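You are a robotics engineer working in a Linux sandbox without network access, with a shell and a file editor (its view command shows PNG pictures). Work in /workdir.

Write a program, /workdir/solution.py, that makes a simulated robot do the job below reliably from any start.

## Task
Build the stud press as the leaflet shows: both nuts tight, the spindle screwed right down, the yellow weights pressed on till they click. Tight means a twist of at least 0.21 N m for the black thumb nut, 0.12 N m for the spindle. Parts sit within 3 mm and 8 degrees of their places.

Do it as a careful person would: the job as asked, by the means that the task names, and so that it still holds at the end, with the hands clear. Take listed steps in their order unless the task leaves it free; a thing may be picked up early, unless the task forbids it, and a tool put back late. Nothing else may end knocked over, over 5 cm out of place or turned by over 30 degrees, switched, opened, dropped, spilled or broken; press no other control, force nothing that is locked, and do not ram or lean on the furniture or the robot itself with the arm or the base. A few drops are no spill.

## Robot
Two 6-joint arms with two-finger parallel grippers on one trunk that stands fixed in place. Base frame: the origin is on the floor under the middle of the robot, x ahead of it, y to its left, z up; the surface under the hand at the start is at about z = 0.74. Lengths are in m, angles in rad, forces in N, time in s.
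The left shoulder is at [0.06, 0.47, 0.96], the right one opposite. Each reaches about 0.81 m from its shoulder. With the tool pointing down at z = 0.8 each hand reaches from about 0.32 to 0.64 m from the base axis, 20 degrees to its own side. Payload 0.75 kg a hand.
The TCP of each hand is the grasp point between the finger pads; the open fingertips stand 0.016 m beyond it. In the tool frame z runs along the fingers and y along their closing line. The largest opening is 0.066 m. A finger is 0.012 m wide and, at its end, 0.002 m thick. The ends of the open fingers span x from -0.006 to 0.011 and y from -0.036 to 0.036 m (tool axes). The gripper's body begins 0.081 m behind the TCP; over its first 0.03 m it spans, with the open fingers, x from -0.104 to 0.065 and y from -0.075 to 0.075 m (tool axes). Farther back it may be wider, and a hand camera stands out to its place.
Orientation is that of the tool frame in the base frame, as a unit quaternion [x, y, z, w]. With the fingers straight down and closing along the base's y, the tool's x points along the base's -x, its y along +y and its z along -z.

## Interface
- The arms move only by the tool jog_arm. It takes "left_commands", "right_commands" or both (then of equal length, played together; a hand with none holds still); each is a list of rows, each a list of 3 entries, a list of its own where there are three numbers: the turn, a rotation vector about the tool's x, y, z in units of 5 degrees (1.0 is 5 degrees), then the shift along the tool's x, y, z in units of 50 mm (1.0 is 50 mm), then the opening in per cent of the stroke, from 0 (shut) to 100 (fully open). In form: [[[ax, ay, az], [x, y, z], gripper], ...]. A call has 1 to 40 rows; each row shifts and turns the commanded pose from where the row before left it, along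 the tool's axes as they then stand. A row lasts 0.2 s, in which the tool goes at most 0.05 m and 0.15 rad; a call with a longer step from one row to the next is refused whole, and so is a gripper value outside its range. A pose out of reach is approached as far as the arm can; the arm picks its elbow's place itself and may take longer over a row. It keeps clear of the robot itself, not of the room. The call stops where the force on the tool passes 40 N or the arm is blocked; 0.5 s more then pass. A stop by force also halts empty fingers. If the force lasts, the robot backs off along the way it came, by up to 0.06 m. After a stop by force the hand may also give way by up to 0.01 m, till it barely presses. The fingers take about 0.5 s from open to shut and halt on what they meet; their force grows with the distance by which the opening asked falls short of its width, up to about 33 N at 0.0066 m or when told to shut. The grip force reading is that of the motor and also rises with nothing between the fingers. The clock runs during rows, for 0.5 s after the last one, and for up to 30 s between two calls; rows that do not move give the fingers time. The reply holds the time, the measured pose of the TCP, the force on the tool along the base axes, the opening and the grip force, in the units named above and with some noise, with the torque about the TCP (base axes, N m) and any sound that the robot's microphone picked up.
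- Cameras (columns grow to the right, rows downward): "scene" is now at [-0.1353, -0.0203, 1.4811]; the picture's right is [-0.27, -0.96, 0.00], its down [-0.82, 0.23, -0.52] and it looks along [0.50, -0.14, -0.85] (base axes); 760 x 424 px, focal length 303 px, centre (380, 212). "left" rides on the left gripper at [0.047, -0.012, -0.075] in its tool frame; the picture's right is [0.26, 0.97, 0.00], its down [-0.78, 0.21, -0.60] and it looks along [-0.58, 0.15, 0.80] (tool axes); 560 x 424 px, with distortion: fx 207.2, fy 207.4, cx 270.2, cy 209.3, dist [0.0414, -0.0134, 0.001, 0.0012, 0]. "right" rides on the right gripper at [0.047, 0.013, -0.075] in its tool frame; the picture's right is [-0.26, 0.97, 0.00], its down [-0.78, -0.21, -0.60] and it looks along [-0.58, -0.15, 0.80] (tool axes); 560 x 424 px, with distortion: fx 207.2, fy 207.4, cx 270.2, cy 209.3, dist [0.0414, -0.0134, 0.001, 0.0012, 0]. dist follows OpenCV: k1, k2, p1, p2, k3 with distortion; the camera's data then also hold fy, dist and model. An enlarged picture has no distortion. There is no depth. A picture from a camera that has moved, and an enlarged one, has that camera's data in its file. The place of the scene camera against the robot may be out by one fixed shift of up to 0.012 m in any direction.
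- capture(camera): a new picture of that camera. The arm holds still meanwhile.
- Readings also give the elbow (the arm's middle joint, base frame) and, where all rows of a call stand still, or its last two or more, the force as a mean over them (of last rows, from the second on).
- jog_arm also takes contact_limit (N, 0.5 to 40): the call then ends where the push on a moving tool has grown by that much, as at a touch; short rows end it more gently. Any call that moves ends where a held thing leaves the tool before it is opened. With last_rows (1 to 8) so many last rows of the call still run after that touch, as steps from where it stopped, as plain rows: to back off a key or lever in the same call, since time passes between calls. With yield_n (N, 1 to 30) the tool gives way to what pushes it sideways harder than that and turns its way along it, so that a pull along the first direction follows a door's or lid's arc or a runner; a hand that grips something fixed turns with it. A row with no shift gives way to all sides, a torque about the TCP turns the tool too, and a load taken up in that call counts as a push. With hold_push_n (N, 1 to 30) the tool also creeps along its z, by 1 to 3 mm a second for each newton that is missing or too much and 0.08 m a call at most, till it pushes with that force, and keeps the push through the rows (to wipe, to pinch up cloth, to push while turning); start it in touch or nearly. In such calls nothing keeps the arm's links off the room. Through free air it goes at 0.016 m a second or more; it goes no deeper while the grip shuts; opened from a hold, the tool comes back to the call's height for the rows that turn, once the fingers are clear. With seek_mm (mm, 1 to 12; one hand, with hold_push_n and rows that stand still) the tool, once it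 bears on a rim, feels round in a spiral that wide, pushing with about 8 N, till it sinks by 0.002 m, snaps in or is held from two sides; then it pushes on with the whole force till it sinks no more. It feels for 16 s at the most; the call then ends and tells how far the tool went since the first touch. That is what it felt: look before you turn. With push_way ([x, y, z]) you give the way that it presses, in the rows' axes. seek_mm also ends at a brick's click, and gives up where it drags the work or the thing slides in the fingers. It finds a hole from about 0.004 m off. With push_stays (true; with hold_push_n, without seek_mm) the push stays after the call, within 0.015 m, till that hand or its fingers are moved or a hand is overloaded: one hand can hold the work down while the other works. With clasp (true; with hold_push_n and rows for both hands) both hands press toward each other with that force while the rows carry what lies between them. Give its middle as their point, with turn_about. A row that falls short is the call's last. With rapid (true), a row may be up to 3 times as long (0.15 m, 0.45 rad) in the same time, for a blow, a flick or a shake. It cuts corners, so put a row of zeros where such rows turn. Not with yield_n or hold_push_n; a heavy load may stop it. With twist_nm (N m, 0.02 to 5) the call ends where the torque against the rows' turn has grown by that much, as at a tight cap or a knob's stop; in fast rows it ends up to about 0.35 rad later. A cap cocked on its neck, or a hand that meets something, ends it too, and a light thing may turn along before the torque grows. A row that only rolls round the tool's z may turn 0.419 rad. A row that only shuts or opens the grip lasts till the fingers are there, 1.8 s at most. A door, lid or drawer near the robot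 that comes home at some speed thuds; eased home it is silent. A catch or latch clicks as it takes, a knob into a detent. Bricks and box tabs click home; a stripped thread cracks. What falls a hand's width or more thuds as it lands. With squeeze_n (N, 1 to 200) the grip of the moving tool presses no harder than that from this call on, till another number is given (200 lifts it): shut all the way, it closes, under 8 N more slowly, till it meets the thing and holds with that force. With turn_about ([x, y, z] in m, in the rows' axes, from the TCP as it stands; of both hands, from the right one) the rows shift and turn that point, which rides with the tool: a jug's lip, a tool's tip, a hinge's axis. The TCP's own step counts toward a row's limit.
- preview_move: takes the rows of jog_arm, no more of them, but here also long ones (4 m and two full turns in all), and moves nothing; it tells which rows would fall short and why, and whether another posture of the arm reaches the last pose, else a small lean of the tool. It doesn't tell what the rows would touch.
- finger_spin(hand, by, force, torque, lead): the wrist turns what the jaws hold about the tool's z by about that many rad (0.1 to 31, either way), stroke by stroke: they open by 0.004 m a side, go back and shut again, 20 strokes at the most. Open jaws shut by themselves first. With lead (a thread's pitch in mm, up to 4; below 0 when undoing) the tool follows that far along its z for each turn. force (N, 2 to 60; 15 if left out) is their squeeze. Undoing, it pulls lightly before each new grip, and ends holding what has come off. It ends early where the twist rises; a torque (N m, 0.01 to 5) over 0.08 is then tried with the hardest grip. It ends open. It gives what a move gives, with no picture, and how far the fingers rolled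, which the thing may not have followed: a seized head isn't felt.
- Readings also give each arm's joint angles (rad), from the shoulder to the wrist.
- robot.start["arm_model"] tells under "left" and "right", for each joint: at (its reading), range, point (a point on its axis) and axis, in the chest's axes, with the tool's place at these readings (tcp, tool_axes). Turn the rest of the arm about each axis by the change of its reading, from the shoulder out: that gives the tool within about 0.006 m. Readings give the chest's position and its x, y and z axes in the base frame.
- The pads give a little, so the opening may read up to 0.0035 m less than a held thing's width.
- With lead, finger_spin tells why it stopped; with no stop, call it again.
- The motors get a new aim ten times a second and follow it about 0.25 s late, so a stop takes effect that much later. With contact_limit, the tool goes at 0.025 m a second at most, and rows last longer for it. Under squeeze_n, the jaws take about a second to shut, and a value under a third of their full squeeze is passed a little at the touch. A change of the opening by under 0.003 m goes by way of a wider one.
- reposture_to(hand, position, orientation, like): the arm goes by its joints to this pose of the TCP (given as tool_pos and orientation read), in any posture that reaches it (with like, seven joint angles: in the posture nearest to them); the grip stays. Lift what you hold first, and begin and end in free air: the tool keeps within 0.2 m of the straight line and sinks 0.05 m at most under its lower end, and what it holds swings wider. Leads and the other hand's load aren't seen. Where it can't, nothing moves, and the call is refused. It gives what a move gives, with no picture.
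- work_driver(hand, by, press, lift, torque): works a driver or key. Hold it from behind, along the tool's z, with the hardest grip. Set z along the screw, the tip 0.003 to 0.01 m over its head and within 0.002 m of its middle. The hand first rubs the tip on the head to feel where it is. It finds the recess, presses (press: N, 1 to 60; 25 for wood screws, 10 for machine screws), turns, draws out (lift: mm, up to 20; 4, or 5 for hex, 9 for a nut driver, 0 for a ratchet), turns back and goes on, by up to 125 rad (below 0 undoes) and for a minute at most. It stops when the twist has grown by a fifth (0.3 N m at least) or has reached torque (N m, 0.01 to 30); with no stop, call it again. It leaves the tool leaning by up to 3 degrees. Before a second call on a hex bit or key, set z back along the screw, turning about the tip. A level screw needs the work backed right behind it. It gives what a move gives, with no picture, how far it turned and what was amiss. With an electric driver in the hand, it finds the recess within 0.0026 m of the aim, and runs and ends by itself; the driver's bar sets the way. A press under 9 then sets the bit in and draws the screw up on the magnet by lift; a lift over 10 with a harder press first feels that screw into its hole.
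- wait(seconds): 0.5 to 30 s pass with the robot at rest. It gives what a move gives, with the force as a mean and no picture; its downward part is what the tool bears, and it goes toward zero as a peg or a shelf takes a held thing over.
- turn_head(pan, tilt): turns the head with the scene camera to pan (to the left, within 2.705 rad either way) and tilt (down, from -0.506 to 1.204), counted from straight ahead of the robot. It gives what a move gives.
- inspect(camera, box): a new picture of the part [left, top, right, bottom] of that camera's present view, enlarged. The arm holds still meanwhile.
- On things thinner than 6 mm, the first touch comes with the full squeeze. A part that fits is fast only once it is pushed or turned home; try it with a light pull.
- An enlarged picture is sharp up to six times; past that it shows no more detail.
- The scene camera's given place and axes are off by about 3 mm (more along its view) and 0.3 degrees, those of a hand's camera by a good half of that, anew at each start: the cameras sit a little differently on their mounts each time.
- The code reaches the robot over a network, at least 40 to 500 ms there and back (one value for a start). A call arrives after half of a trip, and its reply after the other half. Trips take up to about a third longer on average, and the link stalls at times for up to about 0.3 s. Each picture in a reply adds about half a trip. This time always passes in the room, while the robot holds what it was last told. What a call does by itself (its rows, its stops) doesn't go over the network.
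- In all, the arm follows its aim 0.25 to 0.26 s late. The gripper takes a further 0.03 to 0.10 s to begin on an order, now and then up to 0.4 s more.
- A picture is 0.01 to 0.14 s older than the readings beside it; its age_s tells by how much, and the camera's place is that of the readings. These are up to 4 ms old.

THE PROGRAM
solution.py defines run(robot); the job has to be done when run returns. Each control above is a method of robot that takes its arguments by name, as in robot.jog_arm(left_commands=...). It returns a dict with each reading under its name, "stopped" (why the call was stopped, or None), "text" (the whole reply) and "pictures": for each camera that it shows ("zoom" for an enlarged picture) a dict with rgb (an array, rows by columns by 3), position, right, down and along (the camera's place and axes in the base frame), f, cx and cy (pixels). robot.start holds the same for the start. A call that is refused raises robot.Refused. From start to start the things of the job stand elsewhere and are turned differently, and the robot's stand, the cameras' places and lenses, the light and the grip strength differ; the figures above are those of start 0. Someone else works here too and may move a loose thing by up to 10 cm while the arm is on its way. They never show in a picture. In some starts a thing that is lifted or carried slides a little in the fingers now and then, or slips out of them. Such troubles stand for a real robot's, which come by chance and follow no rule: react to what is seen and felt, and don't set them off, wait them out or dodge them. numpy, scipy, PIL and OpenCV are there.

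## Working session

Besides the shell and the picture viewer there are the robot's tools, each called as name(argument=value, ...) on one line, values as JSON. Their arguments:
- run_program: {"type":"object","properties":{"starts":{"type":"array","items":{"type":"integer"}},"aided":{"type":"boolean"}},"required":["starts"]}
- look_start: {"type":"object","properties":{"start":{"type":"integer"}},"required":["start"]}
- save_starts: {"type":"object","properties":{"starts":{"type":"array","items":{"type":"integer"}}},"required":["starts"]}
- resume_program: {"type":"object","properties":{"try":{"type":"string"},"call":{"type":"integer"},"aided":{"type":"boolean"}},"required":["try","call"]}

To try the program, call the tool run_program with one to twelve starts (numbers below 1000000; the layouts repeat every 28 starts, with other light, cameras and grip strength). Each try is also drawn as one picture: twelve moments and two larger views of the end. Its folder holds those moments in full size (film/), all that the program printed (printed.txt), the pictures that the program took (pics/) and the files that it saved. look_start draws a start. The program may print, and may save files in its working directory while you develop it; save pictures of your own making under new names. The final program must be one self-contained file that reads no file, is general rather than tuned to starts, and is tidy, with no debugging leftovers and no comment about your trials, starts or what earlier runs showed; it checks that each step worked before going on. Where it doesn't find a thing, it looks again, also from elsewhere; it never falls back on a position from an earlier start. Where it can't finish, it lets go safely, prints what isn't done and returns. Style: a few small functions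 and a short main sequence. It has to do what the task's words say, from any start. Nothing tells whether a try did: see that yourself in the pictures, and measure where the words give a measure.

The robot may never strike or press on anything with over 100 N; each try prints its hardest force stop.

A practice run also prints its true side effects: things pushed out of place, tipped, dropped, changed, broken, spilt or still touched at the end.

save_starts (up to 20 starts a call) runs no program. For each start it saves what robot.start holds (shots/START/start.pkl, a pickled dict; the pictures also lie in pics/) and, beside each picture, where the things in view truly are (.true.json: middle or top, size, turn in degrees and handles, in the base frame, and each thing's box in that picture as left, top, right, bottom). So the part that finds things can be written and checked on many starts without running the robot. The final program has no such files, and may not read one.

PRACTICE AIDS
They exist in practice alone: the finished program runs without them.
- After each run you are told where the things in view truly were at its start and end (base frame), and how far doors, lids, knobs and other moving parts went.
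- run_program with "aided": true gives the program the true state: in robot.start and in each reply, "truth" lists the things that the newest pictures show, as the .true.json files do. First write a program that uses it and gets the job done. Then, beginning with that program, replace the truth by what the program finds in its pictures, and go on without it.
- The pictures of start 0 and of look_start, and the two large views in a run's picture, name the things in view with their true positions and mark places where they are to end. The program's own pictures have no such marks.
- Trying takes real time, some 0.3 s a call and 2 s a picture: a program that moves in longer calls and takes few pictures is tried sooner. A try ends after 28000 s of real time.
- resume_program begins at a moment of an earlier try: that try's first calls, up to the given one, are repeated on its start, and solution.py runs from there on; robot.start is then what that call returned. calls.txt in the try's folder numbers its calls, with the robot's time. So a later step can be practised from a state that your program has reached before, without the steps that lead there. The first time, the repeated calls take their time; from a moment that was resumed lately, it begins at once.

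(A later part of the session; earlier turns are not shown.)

```bash
cd /workdir; cat src/a_math.py src/b_view.py src/c_shape.py src/d_parts.py
```

```text
"""Builds the stud press of the leaflet with both arms.

The grain of the bench, mapped once by the scene camera, is the reference by which the hand
cameras find where the hands truly are. Parts are found by colour, measured by fitting their
edges, and looked at again before each grip, in the fingers, and after each fitting.
"""
import itertools
from functools import cached_property, lru_cache

import cv2
import numpy as np
from scipy.optimize import least_squares
from scipy.spatial import ConvexHull
from scipy.stats import qmc

cv2.setNumThreads(1)
MM = 0.001
DEG = np.pi / 180
BENCH = 0.74
EX, EY, EZ = np.eye(3)


class Trouble(Exception):
    """A step did not work."""


# ---------------------------------------------------------------- poses (4 x 4 matrices)

def rot(vector):
    return cv2.Rodrigues(np.asarray(vector, float))[0]


def rotvec(R):
    skew = np.array([R[2, 1] - R[1, 2], R[0, 2] - R[2, 0], R[1, 0] - R[0, 1]]) / 2
    sine, cosine = np.linalg.norm(skew), (np.trace(R) - 1) / 2
    if cosine < -0.9:
        return cv2.Rodrigues(np.ascontiguousarray(R))[0].ravel()
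    return skew * (np.arctan2(sine, cosine) / sine if sine > 1e-9 else 1)


def pose(position=(0, 0, 0), R=None):
    T = np.eye(4)
    T[:3, 3] = position
    if R is not None:
        T[:3, :3] = R
    return T


def turned(axis, angle):
    return pose(R=rot(np.asarray(axis) * angle))


def upright(x, y, z=BENCH, yaw=0.0):
    return pose((x, y, z), rot(EZ * yaw))


def inverse(T):
    return pose(-T[:3, :3].T @ T[:3, 3], T[:3, :3].T)


def carry(T, points):
    return np.asarray(points) @ T[:3, :3].T + T[:3, 3]


def nudged(T, step):
    """T shifted by step[:3] and turned by step[3:] about its own origin, in base axes."""
    return pose(T[:3, 3] + step[:3], rot(step[3:]) @ T[:3, :3])


def difference(A, B):
    """The step that takes B to A."""
    return np.r_[A[:3, 3] - B[:3, 3], rotvec(A[:3, :3] @ B[:3, :3].T)]


def raised(T, height):
    return pose(T[:3, 3] + EZ * height, T[:3, :3])


def unit(v):
    return v / np.maximum(np.linalg.norm(v, axis=-1, keepdims=True), 1e-12)


def norm(v):
    return float(np.linalg.norm(v))


def heading(T):
    return float(np.arctan2(T[1, 0], T[0, 0]))


def lean(T):
    return float(np.arccos(np.clip(T[2, 2], -1, 1)))


def wrapped(angle, period=2 * np.pi):
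    return (angle + period / 2) % period - period / 2


def square_axes(columns):
    u, _, vt = np.linalg.svd(np.column_stack(columns))
    return u @ vt


def from_quaternion(q):
    q = np.asarray(q, float)
    return rot(unit(q[:3]) * 2 * np.arctan2(norm(q[:3]), q[3]))


def pointing_down(position, yaw=0.0, tilt=(0, 0)):
    """A tool pose with the fingers down, then leant by the horizontal rotation vector tilt."""
    return pose(position, rot([*tilt, 0]) @ rot(EZ * yaw) @ np.diag([-1.0, 1, -1]))


# ---------------------------------------------------------------- pictures and the bench map

COLOURS = {  # ranges of the logarithms of red / green, blue / green, blue / red and brightness
    "green": (-0.12, 0.085, -0.12, 0.075, -1, 1, -2, 0.6),
    "shade": (-0.12, 0.2, -0.12, 0.2, -1, 1, -2, -0.22),
    "blue": (-0.6, 0.2, 0.13, 1.2, 0.12, 2, -2, 0.5),
    "red": (0.45, 3, -0.35, 0.4, -3, 0, -2, 1),
    "yellow": (0.1, 0.55, -3, -0.4, -3, -0.6, -0.45, 1.5),
    "brass": (0.11, 0.6, -0.9, 0.06, -1.3, -0.1, -2, 0.8),
    "wood": (0.22, 0.55, -0.3, 0.03, -0.8, -0.25, -0.8, 0.8),
    "black": (0.06, 0.3, 0.05, 0.33, -0.16, 0.17, -3, -0.05),
    "steel": (0.06, 0.33, 0.04, 0.3, -0.22, 0.13, -1.1, 1.5),
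    "white": (-0.1, 0.33, -0.08, 0.33, -0.35, 0.3, 0.3, 2),
}


class View:
    """A picture with its lens and its camera pose T."""

    def __init__(self, picture):
        self.picture, self.rgb = picture, np.ascontiguousarray(picture["rgb"])
        self.T = pose(picture["position"], square_axes([picture[k] for k in ("right", "down", "along")]))
        self.focal = np.array([picture["f"], picture.get("fy", picture["f"])])
        self.centre = np.array([picture["cx"], picture["cy"]])
        self.dist = np.array(picture.get("dist", np.zeros(5)), float)
        self.size = np.array(self.rgb.shape[1::-1])
        self.blocked = np.zeros(self.rgb.shape[:2], np.uint8)

    @property
    def eye(self):
        return self.T[:3, 3]

    @cached_property
    def tone(self):
        return np.log(blur(self.rgb.astype(np.float32), 0.6) + 20)

    @cached_property
    def bench_tone(self):
        pixels = self.project(np.mgrid[0.27:0.6:0.01, -0.42:0.36:0.01, BENCH:1].reshape(3, -1).T)
        tones = sample(self.tone, pixels[self.shows(pixels)])
        return np.median(tones - tones[:, 1:2], 0) + np.median(tones[:, 1])

    @cached_property
    def green(self):
        r, g, b = cv2.split(blur(self.tone, 1) - self.bench_tone)
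        return ((abs(r - g) < 0.09) & (abs(b - g) < 0.09) & (g > -1) & (self.blocked == 0)).astype(np.uint8)

    @cached_property
    def light(self):
        """The bench's brightness round each eighth pixel."""
        green, width = self.green[::8, ::8].astype(np.float32), self.focal[0] / 100
        light = (self.tone[::8, ::8] - self.bench_tone).mean(-1) * green
        return (blur(light, width) + 0.03 * light.sum() / (green.sum() + 1)) / (blur(green, width) + 0.03)

    def tinted(self, pixels, colours):
        """Whether the pixels show one of the colours, judged against the bench's own."""
        r, g, b = np.moveaxis(sample(self.tone, pixels) - self.bench_tone, -1, 0)
        tint = np.stack([r - g, b - g, b - r, (r + g + b) / 3 - sample(self.light, pixels / 8)], -1)
        found = [((tint > COLOURS[c][::2]) & (tint < COLOURS[c][1::2])).all(-1) for c in colours]
        return np.any(found, 0) & self.shows(pixels)

    def project(self, points):
        local = (np.asarray(points) - self.eye) @ self.T[:3, :3]
        depth = np.maximum(local[..., 2], 1e-4)
        x, y = (np.clip(local[..., k] / depth, -1.6, 1.6) for k in (0, 1))
        if self.dist.any():
            k1, k2, p1, p2, k3 = self.dist
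            r2 = x * x + y * y
            gain = 1 + r2 * (k1 + r2 * (k2 + r2 * k3))
            x, y = (x * gain + 2 * p1 * x * y + p2 * (r2 + 2 * x * x),
                    y * gain + 2 * p2 * x * y + p1 * (r2 + 2 * y * y))
        return np.stack([x, y], -1) * self.focal + self.centre

    def shows(self, pixels, margin=2):
        inside = ((pixels >= margin) & (pixels <= self.size - 1 - margin)).all(-1)
        return inside & (sample(self.blocked, pixels, cv2.INTER_NEAREST) == 0)


def sample(image, pixels, method=cv2.INTER_LINEAR):
    pixels = np.asarray(pixels, np.float32)
    if pixels.size == 0:
        return np.zeros(pixels.shape[:-1] + image.shape[2:], image.dtype)
    where = pixels if pixels.ndim == 3 else pixels.reshape(1, -1, 2)
    return cv2.remap(image, where, None, method, borderMode=cv2.BORDER_REPLICATE).reshape(pixels.shape[:-1] + image.shape[2:])


def blur(image, sigma):
    return cv2.GaussianBlur(image, (0, 0), sigma)


def on_bench(T, rays):
    """Where rays (camera axes) from the camera pose T meet the bench."""
    rays = rays @ T[:3, :3].T
    return T[:3, 3] + rays * (BENCH - T[2, 3]) / rays[..., 2:]


def peak_offset(a, b, c):
    return 0.5 * (a - c) / np.minimum(a - 2 * b + c, -1e-9)


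class BenchMap:
    """The grain of the bench top, at one cell a millimetre."""
    CORNER, CELLS, PATCH = np.array([0.15, -0.68]), (660, 1300), 17

    def __init__(self, view):
        self.grain, self.bare = self.flatten(view, tuple(slice(0, n) for n in self.CELLS))

    def point(self, row, column):
        return np.stack([self.CORNER[0] + row * MM, self.CORNER[1] + column * MM, BENCH + 0 * row], -1)

    def cell(self, point):
        return np.round((np.asarray(point)[..., :2] - self.CORNER) / MM).astype(int)

    def window(self, point, reach):
        return tuple(slice(int(np.clip(c - reach / MM, 0, n - 9)), int(np.clip(c + reach / MM, 9, n)))
                     for c, n in zip(self.cell(point), self.CELLS))

    def flatten(self, view, window):
        pixels = view.project(self.point(*np.mgrid[window]))
        mask = sample(cv2.erode(view.green, np.ones((5, 5), np.uint8), borderValue=0), pixels, cv2.INTER_NEAREST)
        mask = (mask & view.shows(pixels)).astype(np.float32)
        shade = sample(np.log(view.rgb.sum(-1, dtype=np.float32) + 10), pixels)

        def mean(values, sigma):
            return blur(values * mask, sigma) / (blur(mask, sigma) + 1e-6)

        grain = (mean(shade, 0.9) - mean(shade, 3.5)) * mask
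        return grain / np.sqrt(mean(grain * grain, 8) + 1e-5), mask

    def matches(self, view, search):
        """Rays of the view (camera axes) and the points of the map that they show."""
        window = self.window(view.eye, min(1.5 * (view.eye[2] - BENCH), 0.36))
        grain, mask = self.flatten(view, window)
        half, wide = self.PATCH, self.PATCH + search
        usable = cv2.blur(mask * self.bare[window], (2 * half + 1,) * 2)[half:-half:12, half:-half:12] > 0.6
        spots = np.argwhere(usable) * 12 + half
        seen, mapped = [], []
        for i, j in spots[::len(spots) // 150 + 1]:
            row, column = i + window[0].start, j + window[1].start
            if min(row, column, self.CELLS[0] - 1 - row, self.CELLS[1] - 1 - column) < wide:
                continue
            fit = cv2.matchTemplate(self.grain[row - wide:row + wide + 1, column - wide:column + wide + 1],
                                    grain[i - half:i + half + 1, j - half:j + half + 1], cv2.TM_CCOEFF_NORMED)
            _, best, _, (b, a) = cv2.minMaxLoc(fit)
            if best > 0.4 and 0 < min(a, b) and max(a, b) < 2 * search:
                shift = [a + peak_offset(*fit[a - 1:a + 2, b]) - search,
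                         b + peak_offset(*fit[a, b - 1:b + 2]) - search, 0]
                seen.append(self.point(row, column))
                mapped.append(seen[-1] + np.array(shift) * MM)
        if len(seen) < 15:
            return None
        seen, mapped = np.array(seen, float), np.array(mapped, float)
        _, agree = cv2.findHomography(seen[:, :2] / MM, mapped[:, :2] / MM, cv2.RANSAC, 1 + search / 40)
        if agree is None or agree.sum() < max(15, 0.3 * len(seen)):
            return None
        agree = agree.ravel() > 0
        return carry(inverse(view.T), seen[agree]), mapped[agree]

    def locate(self, view, searches):
        """Corrects the view's pose by the grain and gives the matches, or None if too few show."""
        for search in searches:
            found = self.matches(view, search)
            if found is None:
                return None
            rays, points = found
            trust = np.r_[[1 / MM] * 3, [4 / DEG] * 3] * (0.5 if search < 10 else 0.005)
            step = least_squares(
                lambda s: np.r_[(on_bench(nudged(view.T, s), rays) - points)[:, :2].ravel() / MM, s * trust],
                np.zeros(6), x_scale=MM, loss="soft_l1", f_scale=0.4, max_nfev=8).x
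            view.T = nudged(view.T, step)
        return found


def stitched(wide, tiles):
    """One view, five times as fine as the wide one, from enlarged pictures of the same camera."""
    spans = [np.array([wide.centre + (corner - tile.centre) * wide.focal / tile.focal
                       for corner in (np.zeros(2), tile.size - 1)]) * 5 for tile in tiles]
    origin = np.min(spans, (0, 1))
    size = tuple((np.max(spans, (0, 1)) - origin).astype(int) + 1)
    view = View(dict(wide.picture, rgb=np.zeros((*size[::-1], 3), np.uint8)))
    view.T, view.focal, view.centre = wide.T, 5 * wide.focal, 5 * wide.centre - origin

    def placed(source, image):
        scale = view.focal / source.focal
        warp = np.column_stack([np.diag(scale), view.centre - scale * source.centre])
        return cv2.warpAffine(image.astype(np.float32), warp, size)

    coarse, total, weights = placed(wide, wide.rgb), 0, 0
    for tile in tiles:
        inside = cv2.distanceTransform(np.pad(np.ones(tile.rgb.shape[:2], np.uint8), 1), cv2.DIST_C, 3)[1:-1, 1:-1]
        weight, rgb = placed(tile, np.clip(inside - 1, 0, 15))[..., None], placed(tile, tile.rgb)
        total, weights = total + weight * rgb * (weight * coarse).sum((0, 1)) / (weight * rgb).sum((0, 1)), weights + weight
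    view.rgb = np.where(weights > 0, total / np.maximum(weights, 1e-6), coarse).clip(0, 255).astype(np.uint8)
    view.bench_tone = wide.bench_tone
    return view


# ---------------------------------------------------------------- shapes, and fitting them to pictures

FAR = 25 * MM


def ring(radius, count):
    angles = np.arange(count) * 2 * np.pi / count
    return radius * np.column_stack([np.cos(angles), np.sin(angles), np.zeros(count)])


def spaced(a, b, step):
    count = int(norm(b - a) / step) + 1
    return a + (b - a) * (np.arange(count)[:, None] + 0.5) / count


class Solid:
    """A convex body, given by its corners (in mm)."""

    def __init__(self, corners):
        self.corners = np.asarray(corners, float) * MM
        hull = ConvexHull(self.corners)
        self.planes = np.unique(hull.equations.round(7), axis=0)
        self.ridges = [self.corners[np.delete(hull.simplices[k], j)] for k, j in np.argwhere(hull.neighbors >= 0)
                       if hull.neighbors[k, j] > k
                       and hull.equations[k, :3] @ hull.equations[hull.neighbors[k, j], :3] < 0.99]
        self.edge_points = [spaced(a, b, 2 * MM) for a, b in self.ridges]

    def outline(self, eye):
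        return [(points, np.tile(unit(b - a), (len(points), 1)))
                for points, (a, b) in zip(self.edge_points, self.ridges)]

    def filling(self):
        """Points spread through the body, a little inside it."""
        low, high = self.corners.min(0), self.corners.max(0)
        points = low + (high - low) * qmc.Halton(3, scramble=False).random(int(np.sort(high - low)[1:].prod() / 12e-6) + 9)
        return points[(points @ self.planes[:, :3].T + self.planes[:, 3]).max(-1) < -0.8 * MM]

    def hides(self, points, eye):
        at_points = points @ self.planes[:, :3].T + self.planes[:, 3] + 0.15 * MM
        at_eye = self.planes[:, :3] @ eye + self.planes[:, 3] + 0.15 * MM
        crossing = at_points / (at_points - at_eye + 1e-12)
        enter = np.where(at_points > at_eye, crossing, 0).max(-1).clip(0)
        leave = np.where(at_points < at_eye, crossing, 1).min(-1).clip(None, 1)
        return enter < leave


def brick(length, width, low, high, x=0, y=0):
    return Solid([(x + a * length / 2, y + b * width / 2, z) for a in (-1, 1) for b in (-1, 1) for z in (low, high)])


def circle(centre, radius):
    points = ring(radius, max(16, int(2 * np.pi * radius / (1.5 * MM))))
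    return centre + points, unit(np.cross(EZ, points))


class Round(Solid):
    """An upright cylinder whose top edge may be bevelled."""

    def __init__(self, diameter, low, high, x=0, y=0, bevel=0.0, sunk=False):
        super().__init__(np.vstack([ring(diameter / 2, 12) + (x, y, z) for z in (low, high - bevel)]
                                   + [ring(diameter / 2 - bevel, 12) + (x, y, high)]))
        self.radius, self.ends = diameter / 2 * MM, np.array([(x, y, low), (x, y, high - bevel)]) * MM
        self.circles = [circle(self.ends[1] + EZ * bevel * MM, self.radius - bevel * MM)]
        self.circles += [] if sunk else [circle(self.ends[0], self.radius)]

    def outline(self, eye):
        toward = (eye - self.ends[0]) * (1, 1, 0)
        if norm(toward) < 1.5 * self.radius:
            return self.circles
        angle, line = np.arccos(self.radius / norm(toward)), spaced(*self.ends, 1.5 * MM)
        return self.circles + [(line + rot(EZ * a) @ unit(toward) * self.radius, np.tile(EZ, (len(line), 1)))
                               for a in (angle, -angle)]


class Ball(Solid):
    def __init__(self, diameter, height):
        self.radius, self.centre = diameter / 2 * MM, EZ * height * MM
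        levels = np.linspace(-height, diameter / 2 - 0.5, 6)
        super().__init__(np.vstack([ring(np.sqrt(diameter ** 2 / 4 - z * z), 10) + EZ * (height + z) for z in levels]))

    def outline(self, eye):
        toward, sine = unit(eye - self.centre), self.radius / norm(eye - self.centre)
        across = unit(np.cross(toward, (0.6, 0.8, 0.001)))
        axes = np.array([across, np.cross(toward, across), toward])
        points, tangents = circle(EZ * self.radius * sine, self.radius * np.sqrt(1 - sine * sine))
        points = self.centre + points @ axes
        return [(points[points[:, 2] > 0], (tangents @ axes)[points[:, 2] > 0])]


class Shape:
    """A rigid thing: convex solids, and rims (diameter, height, x, y in mm) of holes in their top faces."""

    def __init__(self, *solids, rims=()):
        self.solids = solids
        self.rims = [circle(np.array([x, y, z]) * MM, d / 2 * MM) for d, z, x, y in rims]
        self.corners = np.vstack([solid.corners for solid in solids])
        self.low, self.high = self.corners.min(0), self.corners.max(0)
        self.middle = (self.low + self.high) / 2
        self.radius = np.linalg.norm(self.corners - self.middle, axis=1).max()
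        self.skin = np.vstack([self.corners] + [points[::2] for solid in solids for points in solid.edge_points])
        self.planes = np.vstack([solid.planes for solid in solids])
        self.firsts = np.cumsum([0] + [len(solid.planes) for solid in solids[:-1]])

    @cached_property
    def filling(self):
        points = np.vstack([solid.filling() for solid in self.solids])
        return points[np.linspace(0, len(points) - 1, min(len(points), 110)).astype(int)]

    def distances(self, points):
        return np.maximum.reduceat(points @ self.planes[:, :3].T + self.planes[:, 3], self.firsts, 1).min(1)

    def distance(self, points):
        near = ((points > self.low - FAR) & (points < self.high + FAR)).all(1)
        return self.distances(points[near]).min(initial=FAR)

    def hides(self, T, points, eye):
        points, eye = carry(inverse(T), points), carry(inverse(T), eye)
        hidden = np.zeros(len(points), bool)
        near = np.linalg.norm(np.cross(unit(points - eye), self.middle - eye), axis=1) < self.radius
        if near.any():
            hidden[near] = np.any([solid.hides(points[near], eye) for solid in self.solids], 0)
        return hidden

    def outline(self, T, view, others=()):
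        """The points of the edges that the view shows, and their directions, in base axes."""
        eye = carry(inverse(T), view.eye)
        edges = self.rims + [edge for solid in self.solids for edge in solid.outline(eye)]
        points, tangents = carry(T, np.vstack([e[0] for e in edges])), np.vstack([e[1] for e in edges]) @ T[:3, :3].T
        keep = view.shows(view.project(points), 3) & (np.linalg.norm(np.cross(tangents, unit(points - view.eye)), axis=1) > 0.2)
        for shape, place in [(self, T), *others]:
            keep[keep] = ~shape.hides(place, points[keep], view.eye)
        return points[keep], tangents[keep]


def clearance(shape, T, other, U):
    """The gap between two shapes, FAR at the most and below 0 where they overlap."""
    between = inverse(T) @ U
    middle = carry(between, other.middle)
    if norm(middle - middle.clip(shape.low, shape.high)) > other.radius + FAR:
        return FAR
    return min(shape.distance(carry(between, other.skin)), other.distance(carry(inverse(between), shape.skin)))


class Edges:
    """How sharply a view changes across the outline of a shape, at steps along each normal."""
    STEP = 0.5

    def __init__(self, shape, T, view, others, reach):
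        points, tangents = shape.outline(T, view, others)
        points, tangents = points[::len(points) // 250 + 1], tangents[::len(points) // 250 + 1]
        pixels = view.project(points)
        along = unit(view.project(points + tangents * 1e-4) - pixels)
        normals = along[:, ::-1] * (1, -1)
        slopes = np.column_stack([((view.project(points + axis * 1e-4) - pixels) * normals).sum(1) / 1e-4
                                  for axis in np.eye(3)])
        self.slopes = np.hstack([slopes, np.cross(points - T[:3, 3], slopes)])
        self.scale = np.linalg.norm(slopes, axis=1)
        half = int((reach * np.median(self.scale) if len(points) else 0) / self.STEP) + 8
        self.offsets = np.arange(-half, half + 1) * self.STEP
        spots = pixels[:, None] + normals[:, None] * self.offsets[:, None]
        change = sum(sample(view.tone, spots + (along * side + normals * 0.7)[:, None])
                     - sample(view.tone, spots + (along * side - normals * 0.7)[:, None]) for side in (-1, 0, 1))
        self.change = np.linalg.norm(change, axis=-1) / 3 * view.shows(spots)
        self.strength = self.change / (self.change + 0.15)

    def scores(self, steps, tolerance):
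        index = np.rint((steps @ self.slopes.T - self.offsets[0]) / self.STEP).astype(int)
        width = int(tolerance * np.median(self.scale) / self.STEP) * 2 + 3
        wide = cv2.blur(cv2.dilate(self.strength, np.ones((1, width), np.uint8)), (width - 2, 1))
        return wide[np.arange(len(wide)), index.clip(0, len(self.offsets) - 1)].sum(1)

    def nearest(self, step, spread):
        """For each point the offset of the best edge near where step puts it, and that edge's strength."""
        a, b, c = self.change[:, :-2], self.change[:, 1:-1], self.change[:, 2:]
        peaks = self.offsets[1:-1] + peak_offset(a, b, c).clip(-0.5, 0.5) * self.STEP
        width = np.hypot(spread * self.scale, 0.5)[:, None]
        merit = (self.strength[:, 1:-1] * ((b >= a) & (b > c))
                 * np.exp(-0.5 * ((peaks - (self.slopes @ step)[:, None]) / width) ** 2))
        best = np.arange(len(merit)), merit.argmax(1)
        return peaks[best], merit[best]


def spreads(xy, z=0.0, tilt=0.0, yaw=0.0):
    """How far a pose may be off, in mm and degrees."""
    return np.diag([xy * MM, xy * MM, z * MM, tilt * DEG, tilt * DEG, yaw * DEG])


@lru_cache(maxsize=None)
def scatter(dimensions):
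    return 2 * qmc.Halton(dimensions, scramble=False).random(100 * dimensions) - 1


def fit(shape, T, views, spread, others=(), rounds=3):
    """The pose near T (within the columns of spread) whose edges the views show best, and how well (0 to 1)."""
    spread = spread[:, abs(spread).sum(0) > 0]
    amounts, start, quality = np.zeros(spread.shape[1]), T, 0.0
    for turn in range(rounds):
        size = 0.3 ** turn
        reach = size * (abs(spread[:3]).max() + abs(spread[3:]).max() * shape.radius) * 1.5
        edges = [e for e in (Edges(shape, T, view, others, reach) for view in views) if len(e.slopes) > 3]
        if not edges:
            return T, 0.0
        slopes, step = np.vstack([e.slopes for e in edges]) @ spread, np.zeros(len(amounts))
        for part in (1, 0.5, 0.25) if turn < 2 else ():
            trials = np.vstack([step, step + size * part * scatter(len(step))])
            step = trials[sum(e.scores(trials @ spread.T, reach * part / 16) for e in edges).argmax()]
        for width in np.array([1, 0.6, 0.35, 0.25]) * max(reach / 12, 0.7 * MM):
            offsets, weights = np.hstack([e.nearest(spread @ step, width) for e in edges])
            pull = slopes.T * weights ** 2 / 4
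            step = np.linalg.solve(pull @ slopes + np.eye(len(step)), pull @ offsets - amounts)
        amounts, quality = amounts + step, float(weights.mean())
        T = nudged(start, spread @ amounts)
    return T, quality


# ---------------------------------------------------------------- the parts (mm, z up from each part's foot)

POST, PIN, PIN_ROW, ARM_PIN = 58, 26, 44, 48
DECK, SHOULDER, POST_TOP = 21.5, 121, 154
SIDES = (-1, 1)
SHAPES = {
    "bed": Shape(brick(169.5, 107.5, 0, DECK, 0, 6),
                 *[solid for s in SIDES for solid in (Round(13.7, DECK, SHOULDER, s * POST, bevel=1),
                                                      Round(7.8, SHOULDER, POST_TOP, s * POST, bevel=1, sunk=True),
                                                      Round(5.8, DECK, 33.5, s * PIN, PIN_ROW, bevel=1.5))],
                 rims=[(13.1, DECK, 0, 0)]),
    "anvil": Shape(Round(24, 11, 25, bevel=1), Round(12, 0, 11, sunk=True)),
    "fence": Shape(brick(84, 18, 0, 15.7), rims=[(7.5, 15.7, s * PIN, 0) for s in SIDES]),
    "spring": Shape(Round(26, 0, 45, bevel=1), rims=[(15.2, 45, 0, 0)]),
    "bush": Shape(Round(26.7, 0, 4.5, bevel=0.5), Round(20, 4.5, 17, bevel=2), rims=[(14.8, 17, 0, 0)]),
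    "ram plate": Shape(brick(151.5, 37.7, 0, 12), rims=[(13.1, 12, 0, 0)] + [(21.4, 12, s * POST, 0) for s in SIDES]),
    "punch": Shape(Round(22, 30, 50, bevel=1.5), Round(12, 0, 30, sunk=True)),
    "cross bar": Shape(brick(151.7, 31.8, 0, 14), Round(21.5, 12, 16, sunk=True),
                       rims=[(12.7, 16, 0, 0)] + [(9.2, 14, s * POST, 0) for s in SIDES]),
    "washer": Shape(Round(22, 0, 4, bevel=0.6), rims=[(9, 4, 0, 0)]),
    "nut": Shape(Round(27.6, 0, 14.3, bevel=0.7, sunk=True), rims=[(8.6, 14.3, 0, 0)]),
    "spindle": Shape(brick(115, 12, 63.5, 71), Round(21.5, 56.5, 74.5, bevel=1), Round(12, 0, 56.5, sunk=True),
                     *[Round(5.8, 71, 82.5, s * ARM_PIN, bevel=1.5) for s in SIDES]),
    "weight": Shape(Ball(29.8, 11.5)),
    "block": Shape(brick(210, 56, 0, 42), rims=[(13, 42, x, 0) for x in (-60, 25, 80)]),
    "rest": Shape(brick(100, 40, 0, 4.5)),
}
PAINT = {"bed": ["blue"], "anvil": ["black"], "fence": ["white"], "spring": ["red"], "bush": ["brass", "yellow"],
         "ram plate": ["white", "steel"], "punch": ["steel", "black", "white", "shade"], "cross bar": ["blue"], "washer": ["steel", "white"],
         "nut": ["black"], "spindle": ["black", "steel"], "weight": ["yellow"], "block": ["wood"], "rest": ["wood", "brass"]}
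TWICE = {"spring", "bush", "washer", "nut", "weight"}
BARS = {"fence", "ram plate", "cross bar"}
THREADED = {"nut", "spindle"}
ROUND = TWICE | {"anvil", "punch"}

TIP = 16.5
HAND_BODY = [brick(43, 153, -99, -70), brick(24, 48, -89, -66, 52), brick(72, 46, -139, -91, -75),
             brick(20, 30, -113, -82, -30), brick(80, 60, -240, -99)]
FOREARM = Shape(Round(76, -35, 260))
PLINTH = Shape(brick(400, 1300, 500, 835, -15))


@lru_cache(maxsize=None)
def hand_shape(gap, short=0):
    """The gripper in tool axes, with its fingers gap mm apart and short mm taken off their tips."""
    sections = [(TIP - short, -2.5, 9.5, 0, 2), (-36, -20, 20, 4, 22), (-49, -25, 28, 5, 26), (-58, -28, 30, 6, 27),
                (-70, -21, 21, 7, 27)]
    fingers = [Solid([(x, side * (gap / 2 + y), z) for z, x0, x1, y0, y1 in part for x in (x0, x1) for y in (y0, y1)])
               for side in SIDES for part in (sections[:2], sections[1:])]
    return Shape(*fingers, *HAND_BODY)
```

```bash
cd /workdir; cat src/e_arm.py src/f_calib.py
```

```text
# ---------------------------------------------------------------- the arms

JOINTS = [0, 1, 3, 4, 5, 6]
DEAD_BAND = np.array([5.6, 15.3, 11, 3.4, 4.2, 6.2]) * 1e-3
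SAG = np.array([0, -17, -12, 0, 1.5, 0]) * 1e-3
STROKE = 0.066


class Arm:
    """One arm: its kinematics, their calibration, and moves that allow for the joints' friction."""

    def __init__(self, robot, name):
        self.robot, self.name, self.side = robot, name, 1 if name == "left" else -1
        model, chest = robot.start["arm_model"][name], np.array(robot.start["chest position"])
        self.rest, self.limits = (np.array(model[k])[JOINTS] for k in ("at", "range"))
        self.axes = unit(np.array(model["axis"])[JOINTS])
        self.points = np.array(model["point"])[JOINTS] + chest
        self.rest_tool = pose(model["tcp"] + chest, square_axes(model["tool_axes"]))
        self.read_mount = inverse(self.rest_tool) @ View(robot.start["pictures"][name]).T
        self.mount, self.offsets, self.fix = self.read_mount, np.zeros(6), np.eye(4)
        self.sag, self.opening, self.bench_tone = SAG, STROKE, None
        self.load, self.load_pose = None, None
        self.note(robot.start)
        self.command, self.lost = self.q + SAG, np.ones(6, bool)

    def chain(self, q):
        """The tool pose at the joint angles q, with each joint's axis and a point on it."""
        R, t, axes, points = np.eye(3), np.zeros(3), np.empty((6, 3)), np.empty((6, 3))
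        for k in range(6):
            axes[k], points[k] = R @ self.axes[k], R @ self.points[k] + t
            R = R @ rot(self.axes[k] * (q[k] - self.rest[k]))
            t = points[k] - R @ self.points[k]
        return pose(t, R) @ self.rest_tool, axes, points

    def jacobian(self, q):
        T, axes, points = self.chain(q)
        return T, np.vstack([np.cross(axes, T[:3, 3] - points).T, axes.T])

    def tool_at(self, q):
        return self.fix @ self.chain(q + self.offsets)[0]

    @property
    def tool(self):
        return self.tool_at(self.q)

    def joints_for(self, T, q, stretch=0.985):
        """The readings near q that put the tool at T, or None if it is out of easy reach."""
        if self.stretch(T) > stretch:
            return None
        T = inverse(self.fix) @ T
        for _ in range(25):
            now, J = self.jacobian(q + self.offsets)
            step = np.linalg.solve(J.T @ J + 1e-6 * np.eye(6), J.T @ difference(T, now))
            q = q + step / max(1, abs(step).max() / 0.5)
            if abs(step).max() < 2e-4:
                q[5] = wrapped(q[5])
                inside = (q > self.limits[:, 0] + 0.06) & (q < self.limits[:, 1] - 0.06)
                return q if inside.all() and q[4] > 0.2 else None
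        return None

    def posture(self, T):
        """The readings that put the tool at T in the arm's usual posture, or None."""
        q, out = np.array([0, 0.5, 1.1, 0, 1.4, 0]), self.outreach(T)
        if self.stretch(T) > 0.985 or norm(out[:2]) < 0.17:
            return None
        for k, now in ((0, lambda U: self.outreach(U)), (5, lambda U: U[:3, 0])):
            U, axes, _ = self.chain(q)
            q[k] = np.arctan2(np.cross(now(U), now(T)) @ axes[k], np.cross(now(U), axes[k]) @ np.cross(now(T), axes[k]))
        return self.joints_for(T, q)

    def outreach(self, T):
        """From the shoulder to the wrist, with the tool at T."""
        return carry(inverse(self.fix) @ T @ inverse(self.rest_tool), self.points[4]) - self.points[1]

    def stretch(self, T):
        return norm(self.outreach(T)) / self.span

    def drawn_in(self, T):
        """T, moved toward the shoulder as far as it takes to reach it."""
        out = self.outreach(T)
        excess = norm(out[:2]) - np.sqrt((0.975 * self.span) ** 2 - out[2] ** 2)
        return pose(T[:3, 3] - unit(out * (1, 1, 0)) * max(excess, 0), T[:3, :3])

    def bodies(self, q, gap):
        """The shapes of hand, forearm and load, with their poses."""
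        T, (_, _, points) = self.tool_at(q), self.chain(q + self.offsets)
        along = unit(points[3] - points[4])
        across = unit(np.cross(EZ, along))
        found = [(hand_shape(round(gap / MM), 3), T), (FOREARM, pose(points[4], np.column_stack([across, np.cross(along, across), along])))]
        return found + ([(self.load.shape, T @ self.load_pose)] if self.load else [])

    @property
    def span(self):
        return norm(self.points[2] - self.points[1]) + norm(self.points[4] - self.points[2])

    def joints_behind(self, T, q, turn_noise):
        """Joint readings q, sharpened by the tool pose T that was read with them."""
        now, J = self.jacobian(q)
        weights = np.r_[[1 / 6e-5] * 3, [1 / turn_noise] * 3][:, None] ** 2
        return q + np.linalg.solve(J.T @ (weights * J) + np.eye(6) / 6e-4 ** 2,
                                   (weights * J).T @ difference(T, now))

    def note(self, reply):
        self.reply = reply
        read = pose(self.read("tool_pos"), from_quaternion(self.read("orientation")))
        self.q = self.joints_behind(read, self.read("joint angles")[JOINTS], 7e-4)
        self.gap = float(self.read("finger_gap"))
        return reply

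    def read(self, what):
        return np.array(self.reply[f"{self.name}_{what}"])

    def play(self, rows, **options):
        """Runs rows (turn, shift); says whether they ran to their end."""
        percent = float(np.clip(100 * self.opening / STROKE, 0, 100))
        rows = [[list(turn / (5 * DEG)), list(shift / 0.05), percent] for turn, shift in rows]
        stopped = self.note(self.robot.jog_arm(**{self.name + "_commands": rows}, **options))["stopped"]
        if stopped or "hold_push_n" in options:
            self.command, self.lost = self.q + self.sag, np.ones(6, bool)
        return not stopped

    def stand(self, count=1, **options):
        return self.play([(np.zeros(3), np.zeros(3))] * count, **options)

    def follow(self, path, still=0, free=True, **options):
        """Goes through the joint readings in path, leading each joint by its dead band. Free moves teach the sag."""
        rows, aim, way, mark, turning = [], self.chain(self.command)[0], np.zeros(6), self.q, self.q
        for q in path:
            now = np.where(abs(q - mark) > 6e-4, np.sign(q - mark), way)
            way, mark, turning = now, np.where(abs(q - mark) > 6e-4, q, mark), np.where(now == way, turning, mark)
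            self.command = q + self.sag + 0.88 * way * DEAD_BAND
            step = difference(self.chain(self.command)[0], aim)
            count = int(max(norm(step[:3]) / 0.049, norm(step[3:]) / 0.149)) + 1
            for _ in range(count):
                rows.append((aim[:3, :3].T @ step[3:] / count, aim[:3, :3].T @ step[:3] / count))
                aim = nudged(aim, step / count)
        rows += [(np.zeros(3), np.zeros(3))] * still
        if not all(self.play(rows[begin:begin + 40], **options) for begin in range(0, len(rows), 40)):
            return False
        if free:
            lag, slid = self.command - self.sag - self.q, way * (self.q - turning) > 1.5e-3
            slid |= (way == 0) & (abs(self.q - turning) > 3e-3)
            miss = lag - np.where(slid, np.sign(self.q - turning) * DEAD_BAND, lag.clip(-DEAD_BAND, DEAD_BAND))
            self.sag = self.sag + miss * np.where(self.lost, 0, 0.25 if len(path) < 3 else 0.6)
            self.command, self.lost = self.command - miss * self.lost, self.lost & ~slid
        return True

    def line(self, goal, q=None, stride=0.03, end=None):
        """Joint readings for a straight move of the tool from q to goal, or None."""
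        q = self.q if q is None else q
        end = self.joints_for(goal, q) if end is None else end
        if end is None:
            return None
        start, first, path = self.tool_at(q)[:3, 3], q, []
        count = int(max(norm(goal[:3, 3] - start) / stride, abs(end - q)[[0, 3, 5]].max() / 0.11,
                        norm(difference(goal, self.tool_at(q))[3:]) / 0.11)) + 1
        for part in np.arange(1, count) / count:
            between = first + part * (end - first)
            q = self.joints_for(pose(start + part * (goal[:3, 3] - start), self.tool_at(between)[:3, :3]), between, 1)
            if q is None:
                return None
            path.append(q)
        return path + [end]

    def move(self, goal, stride=0.03, **options):
        path = self.line(goal, stride=stride)
        if path is None:
            raise Trouble(f"the {self.name} hand can't reach there")
        return self.follow(path, **options)

    def nudge(self, goal, scale, **options):
        """A short move to goal, give or take scale, with as few joints as may be: those at rest don't waver."""
        error, J = difference(goal, self.tool) / scale, self.jacobian(self.q)[1] / scale[:, None]
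        for joints in ([1], [3, 5], [1, 3, 5], [3, 4, 5], [1, 3, 4, 5], [0, 1, 3, 4, 5]):
            step = np.zeros(6)
            step[joints] = np.linalg.lstsq(J[:, joints], error, rcond=None)[0]
            if norm(error - J @ step) < 0.9:
                return self.follow([self.q + step], **options)
        return self.move(goal, **options)

    def settle(self, goal, across, along, turn, tries=8):
        """Corrects until the tool is at goal, within so many mm across and up, and degrees."""
        scale = spreads(across, along, turn, turn).diagonal()
        for _ in range(tries):
            error = difference(goal, self.tool) / scale
            if max(norm(error[:2]), abs(error[2]), norm(error[3:])) < 1:
                return True
            self.nudge(goal, scale)
        return False

    def grip(self, opening, **options):
        self.opening = opening
        return self.stand(**options)

    @property
    def shape(self):
        return hand_shape(round(self.gap / MM))

    def mask(self, view):
        for finger in self.shape.solids[:4]:
            pixels = view.project(carry(view.T @ inverse(self.mount), np.vstack(finger.edge_points)))
            cv2.fillConvexPoly(view.blocked, cv2.convexHull(pixels.round().astype(np.int32)), 1)
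        view.blocked = cv2.dilate(view.blocked, np.ones((int(view.focal[0] / 80) * 2 + 3,) * 2, np.uint8))
        return view

    def snap(self):
        """A picture of the hand camera, posed by the calibrated arm."""
        view = View(self.robot.capture(camera=self.name)["pictures"][self.name])
        self.q = self.joints_behind(view.T @ inverse(self.read_mount), self.q, 1e-4)
        view.T = self.chain(self.q + self.offsets)[0] @ self.mount
        if self.bench_tone is not None:
            view.bench_tone = self.bench_tone
        return self.mask(view)

    def look(self, bench):
        """A picture of the hand camera, posed by the bench's grain, which also corrects the tool's pose."""
        view = self.snap()
        expected = view.T
        if not bench.locate(view, [5]):
            view.T = self.fix @ expected
        self.fix = view.T @ inverse(expected)
        return view

    def zoom(self, view, point, radius):
        """An enlarged picture round a point, taken from where view was."""
        half = np.clip(radius * view.focal[0] / norm(point - view.eye) * 1.2, 36, 150) * np.array([4 / 3, 1])
        middle = np.clip(view.project(point), half, view.size - half)
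        box = [int(v) for v in np.r_[middle - half, middle + half]]
        close = View(self.robot.inspect(camera=self.name, box=box)["pictures"]["zoom"])
        close.T = view.T
        return self.mask(close)


# ---------------------------------------------------------------- calibration

def scene_picture(robot, wide):
    """The bench as the scene camera shows it in enlarged pictures."""
    size, tiles = np.array([152, 85]), []
    top, bottom = wide.project([(0.75, 0, BENCH + 0.03), (0.2, 0, BENCH)])[:, 1]
    for row in np.linspace(top, bottom - size[1], int((bottom - top - 5) / (size[1] - 5)) + 1):
        x = on_bench(wide.T, np.r_[0, (row + size[1] - wide.centre[1]) / wide.focal[1], 1])[0]
        left, right = wide.project([(x + 0.05, 0.52, BENCH), (x + 0.05, -0.56, BENCH)])[:, 0]
        for column in np.linspace(left, right - size[0], int((right - left - 5) / (size[0] - 5)) + 1):
            box = [int(v) for v in np.r_[column, row, (column, row) + size]]
            tiles.append(View(robot.inspect(camera="scene", box=box)["pictures"]["zoom"]))
    return stitched(wide, tiles)


def calibration_poses(arm):
    """Hand poses high over the bench that differ in place, roll and lean."""
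    spots = [(0.33, 0.33, 0.00, 1.0, 0.0, 0.0), (0.43, 0.36, 0.00, -0.9, 0.0, -0.3),
             (0.44, 0.20, 0.02, -1.9, -0.3, -0.1), (0.33, 0.06, 0.00, -1.0, 0.0, 0.0),
             (0.31, 0.13, 0.01, 0.6, 0.35, 0.1), (0.36, 0.24, 0.02, 1.9, 0.0, 0.15)]
    s = arm.side
    return [pointing_down((x, s * y, BENCH + 0.21 + z), s * yaw, (s * a, b)) for x, y, z, yaw, a, b in spots]


def calibrate(arms, wide, shots):
    """Fits the scene camera's pose and each arm's joint offsets and camera mount to the shots."""
    spread = np.r_[[10 * MM] * 3, [0.3 * DEG] * 3,
                   np.tile(np.r_[[1 * DEG] * 3, [3 * DEG] * 3, [1.7 * MM] * 3, [0.17 * DEG] * 3], 2),
                   np.tile(np.r_[[0.2 * MM] * 3, [0.04 * DEG] * 3], len(shots))]
    pairs = [(rays[::len(rays) // 50 + 1], carry(inverse(wide.T), points)[::len(rays) // 50 + 1])
             for _, _, rays, points in shots]

    def arm_terms(x, arm):
        terms = x[6 + 12 * arms.index(arm):]
        return terms[:6], nudged(arm.read_mount, terms[6:12])

    def misses(scaled):
        x, found = scaled * spread, [scaled]
        scene = nudged(wide.T, x[:6])
        for k, ((arm, q, _, _), (rays, scene_rays)) in enumerate(zip(shots, pairs)):
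            offsets, mount = arm_terms(x, arm)
            camera = nudged(arm.chain(q + offsets)[0] @ mount, x[30 + 6 * k:36 + 6 * k])
            found.append((on_bench(camera, rays) - on_bench(scene, scene_rays))[:, :2].ravel() / (0.3 * MM))
        return np.concatenate(found)

    x = least_squares(misses, np.zeros(len(spread)), max_nfev=5, method="trf", x_scale=30.0).x * spread
    wide.T = nudged(wide.T, x[:6])
    for arm in arms:
        arm.offsets, arm.mount = arm_terms(x, arm)
```

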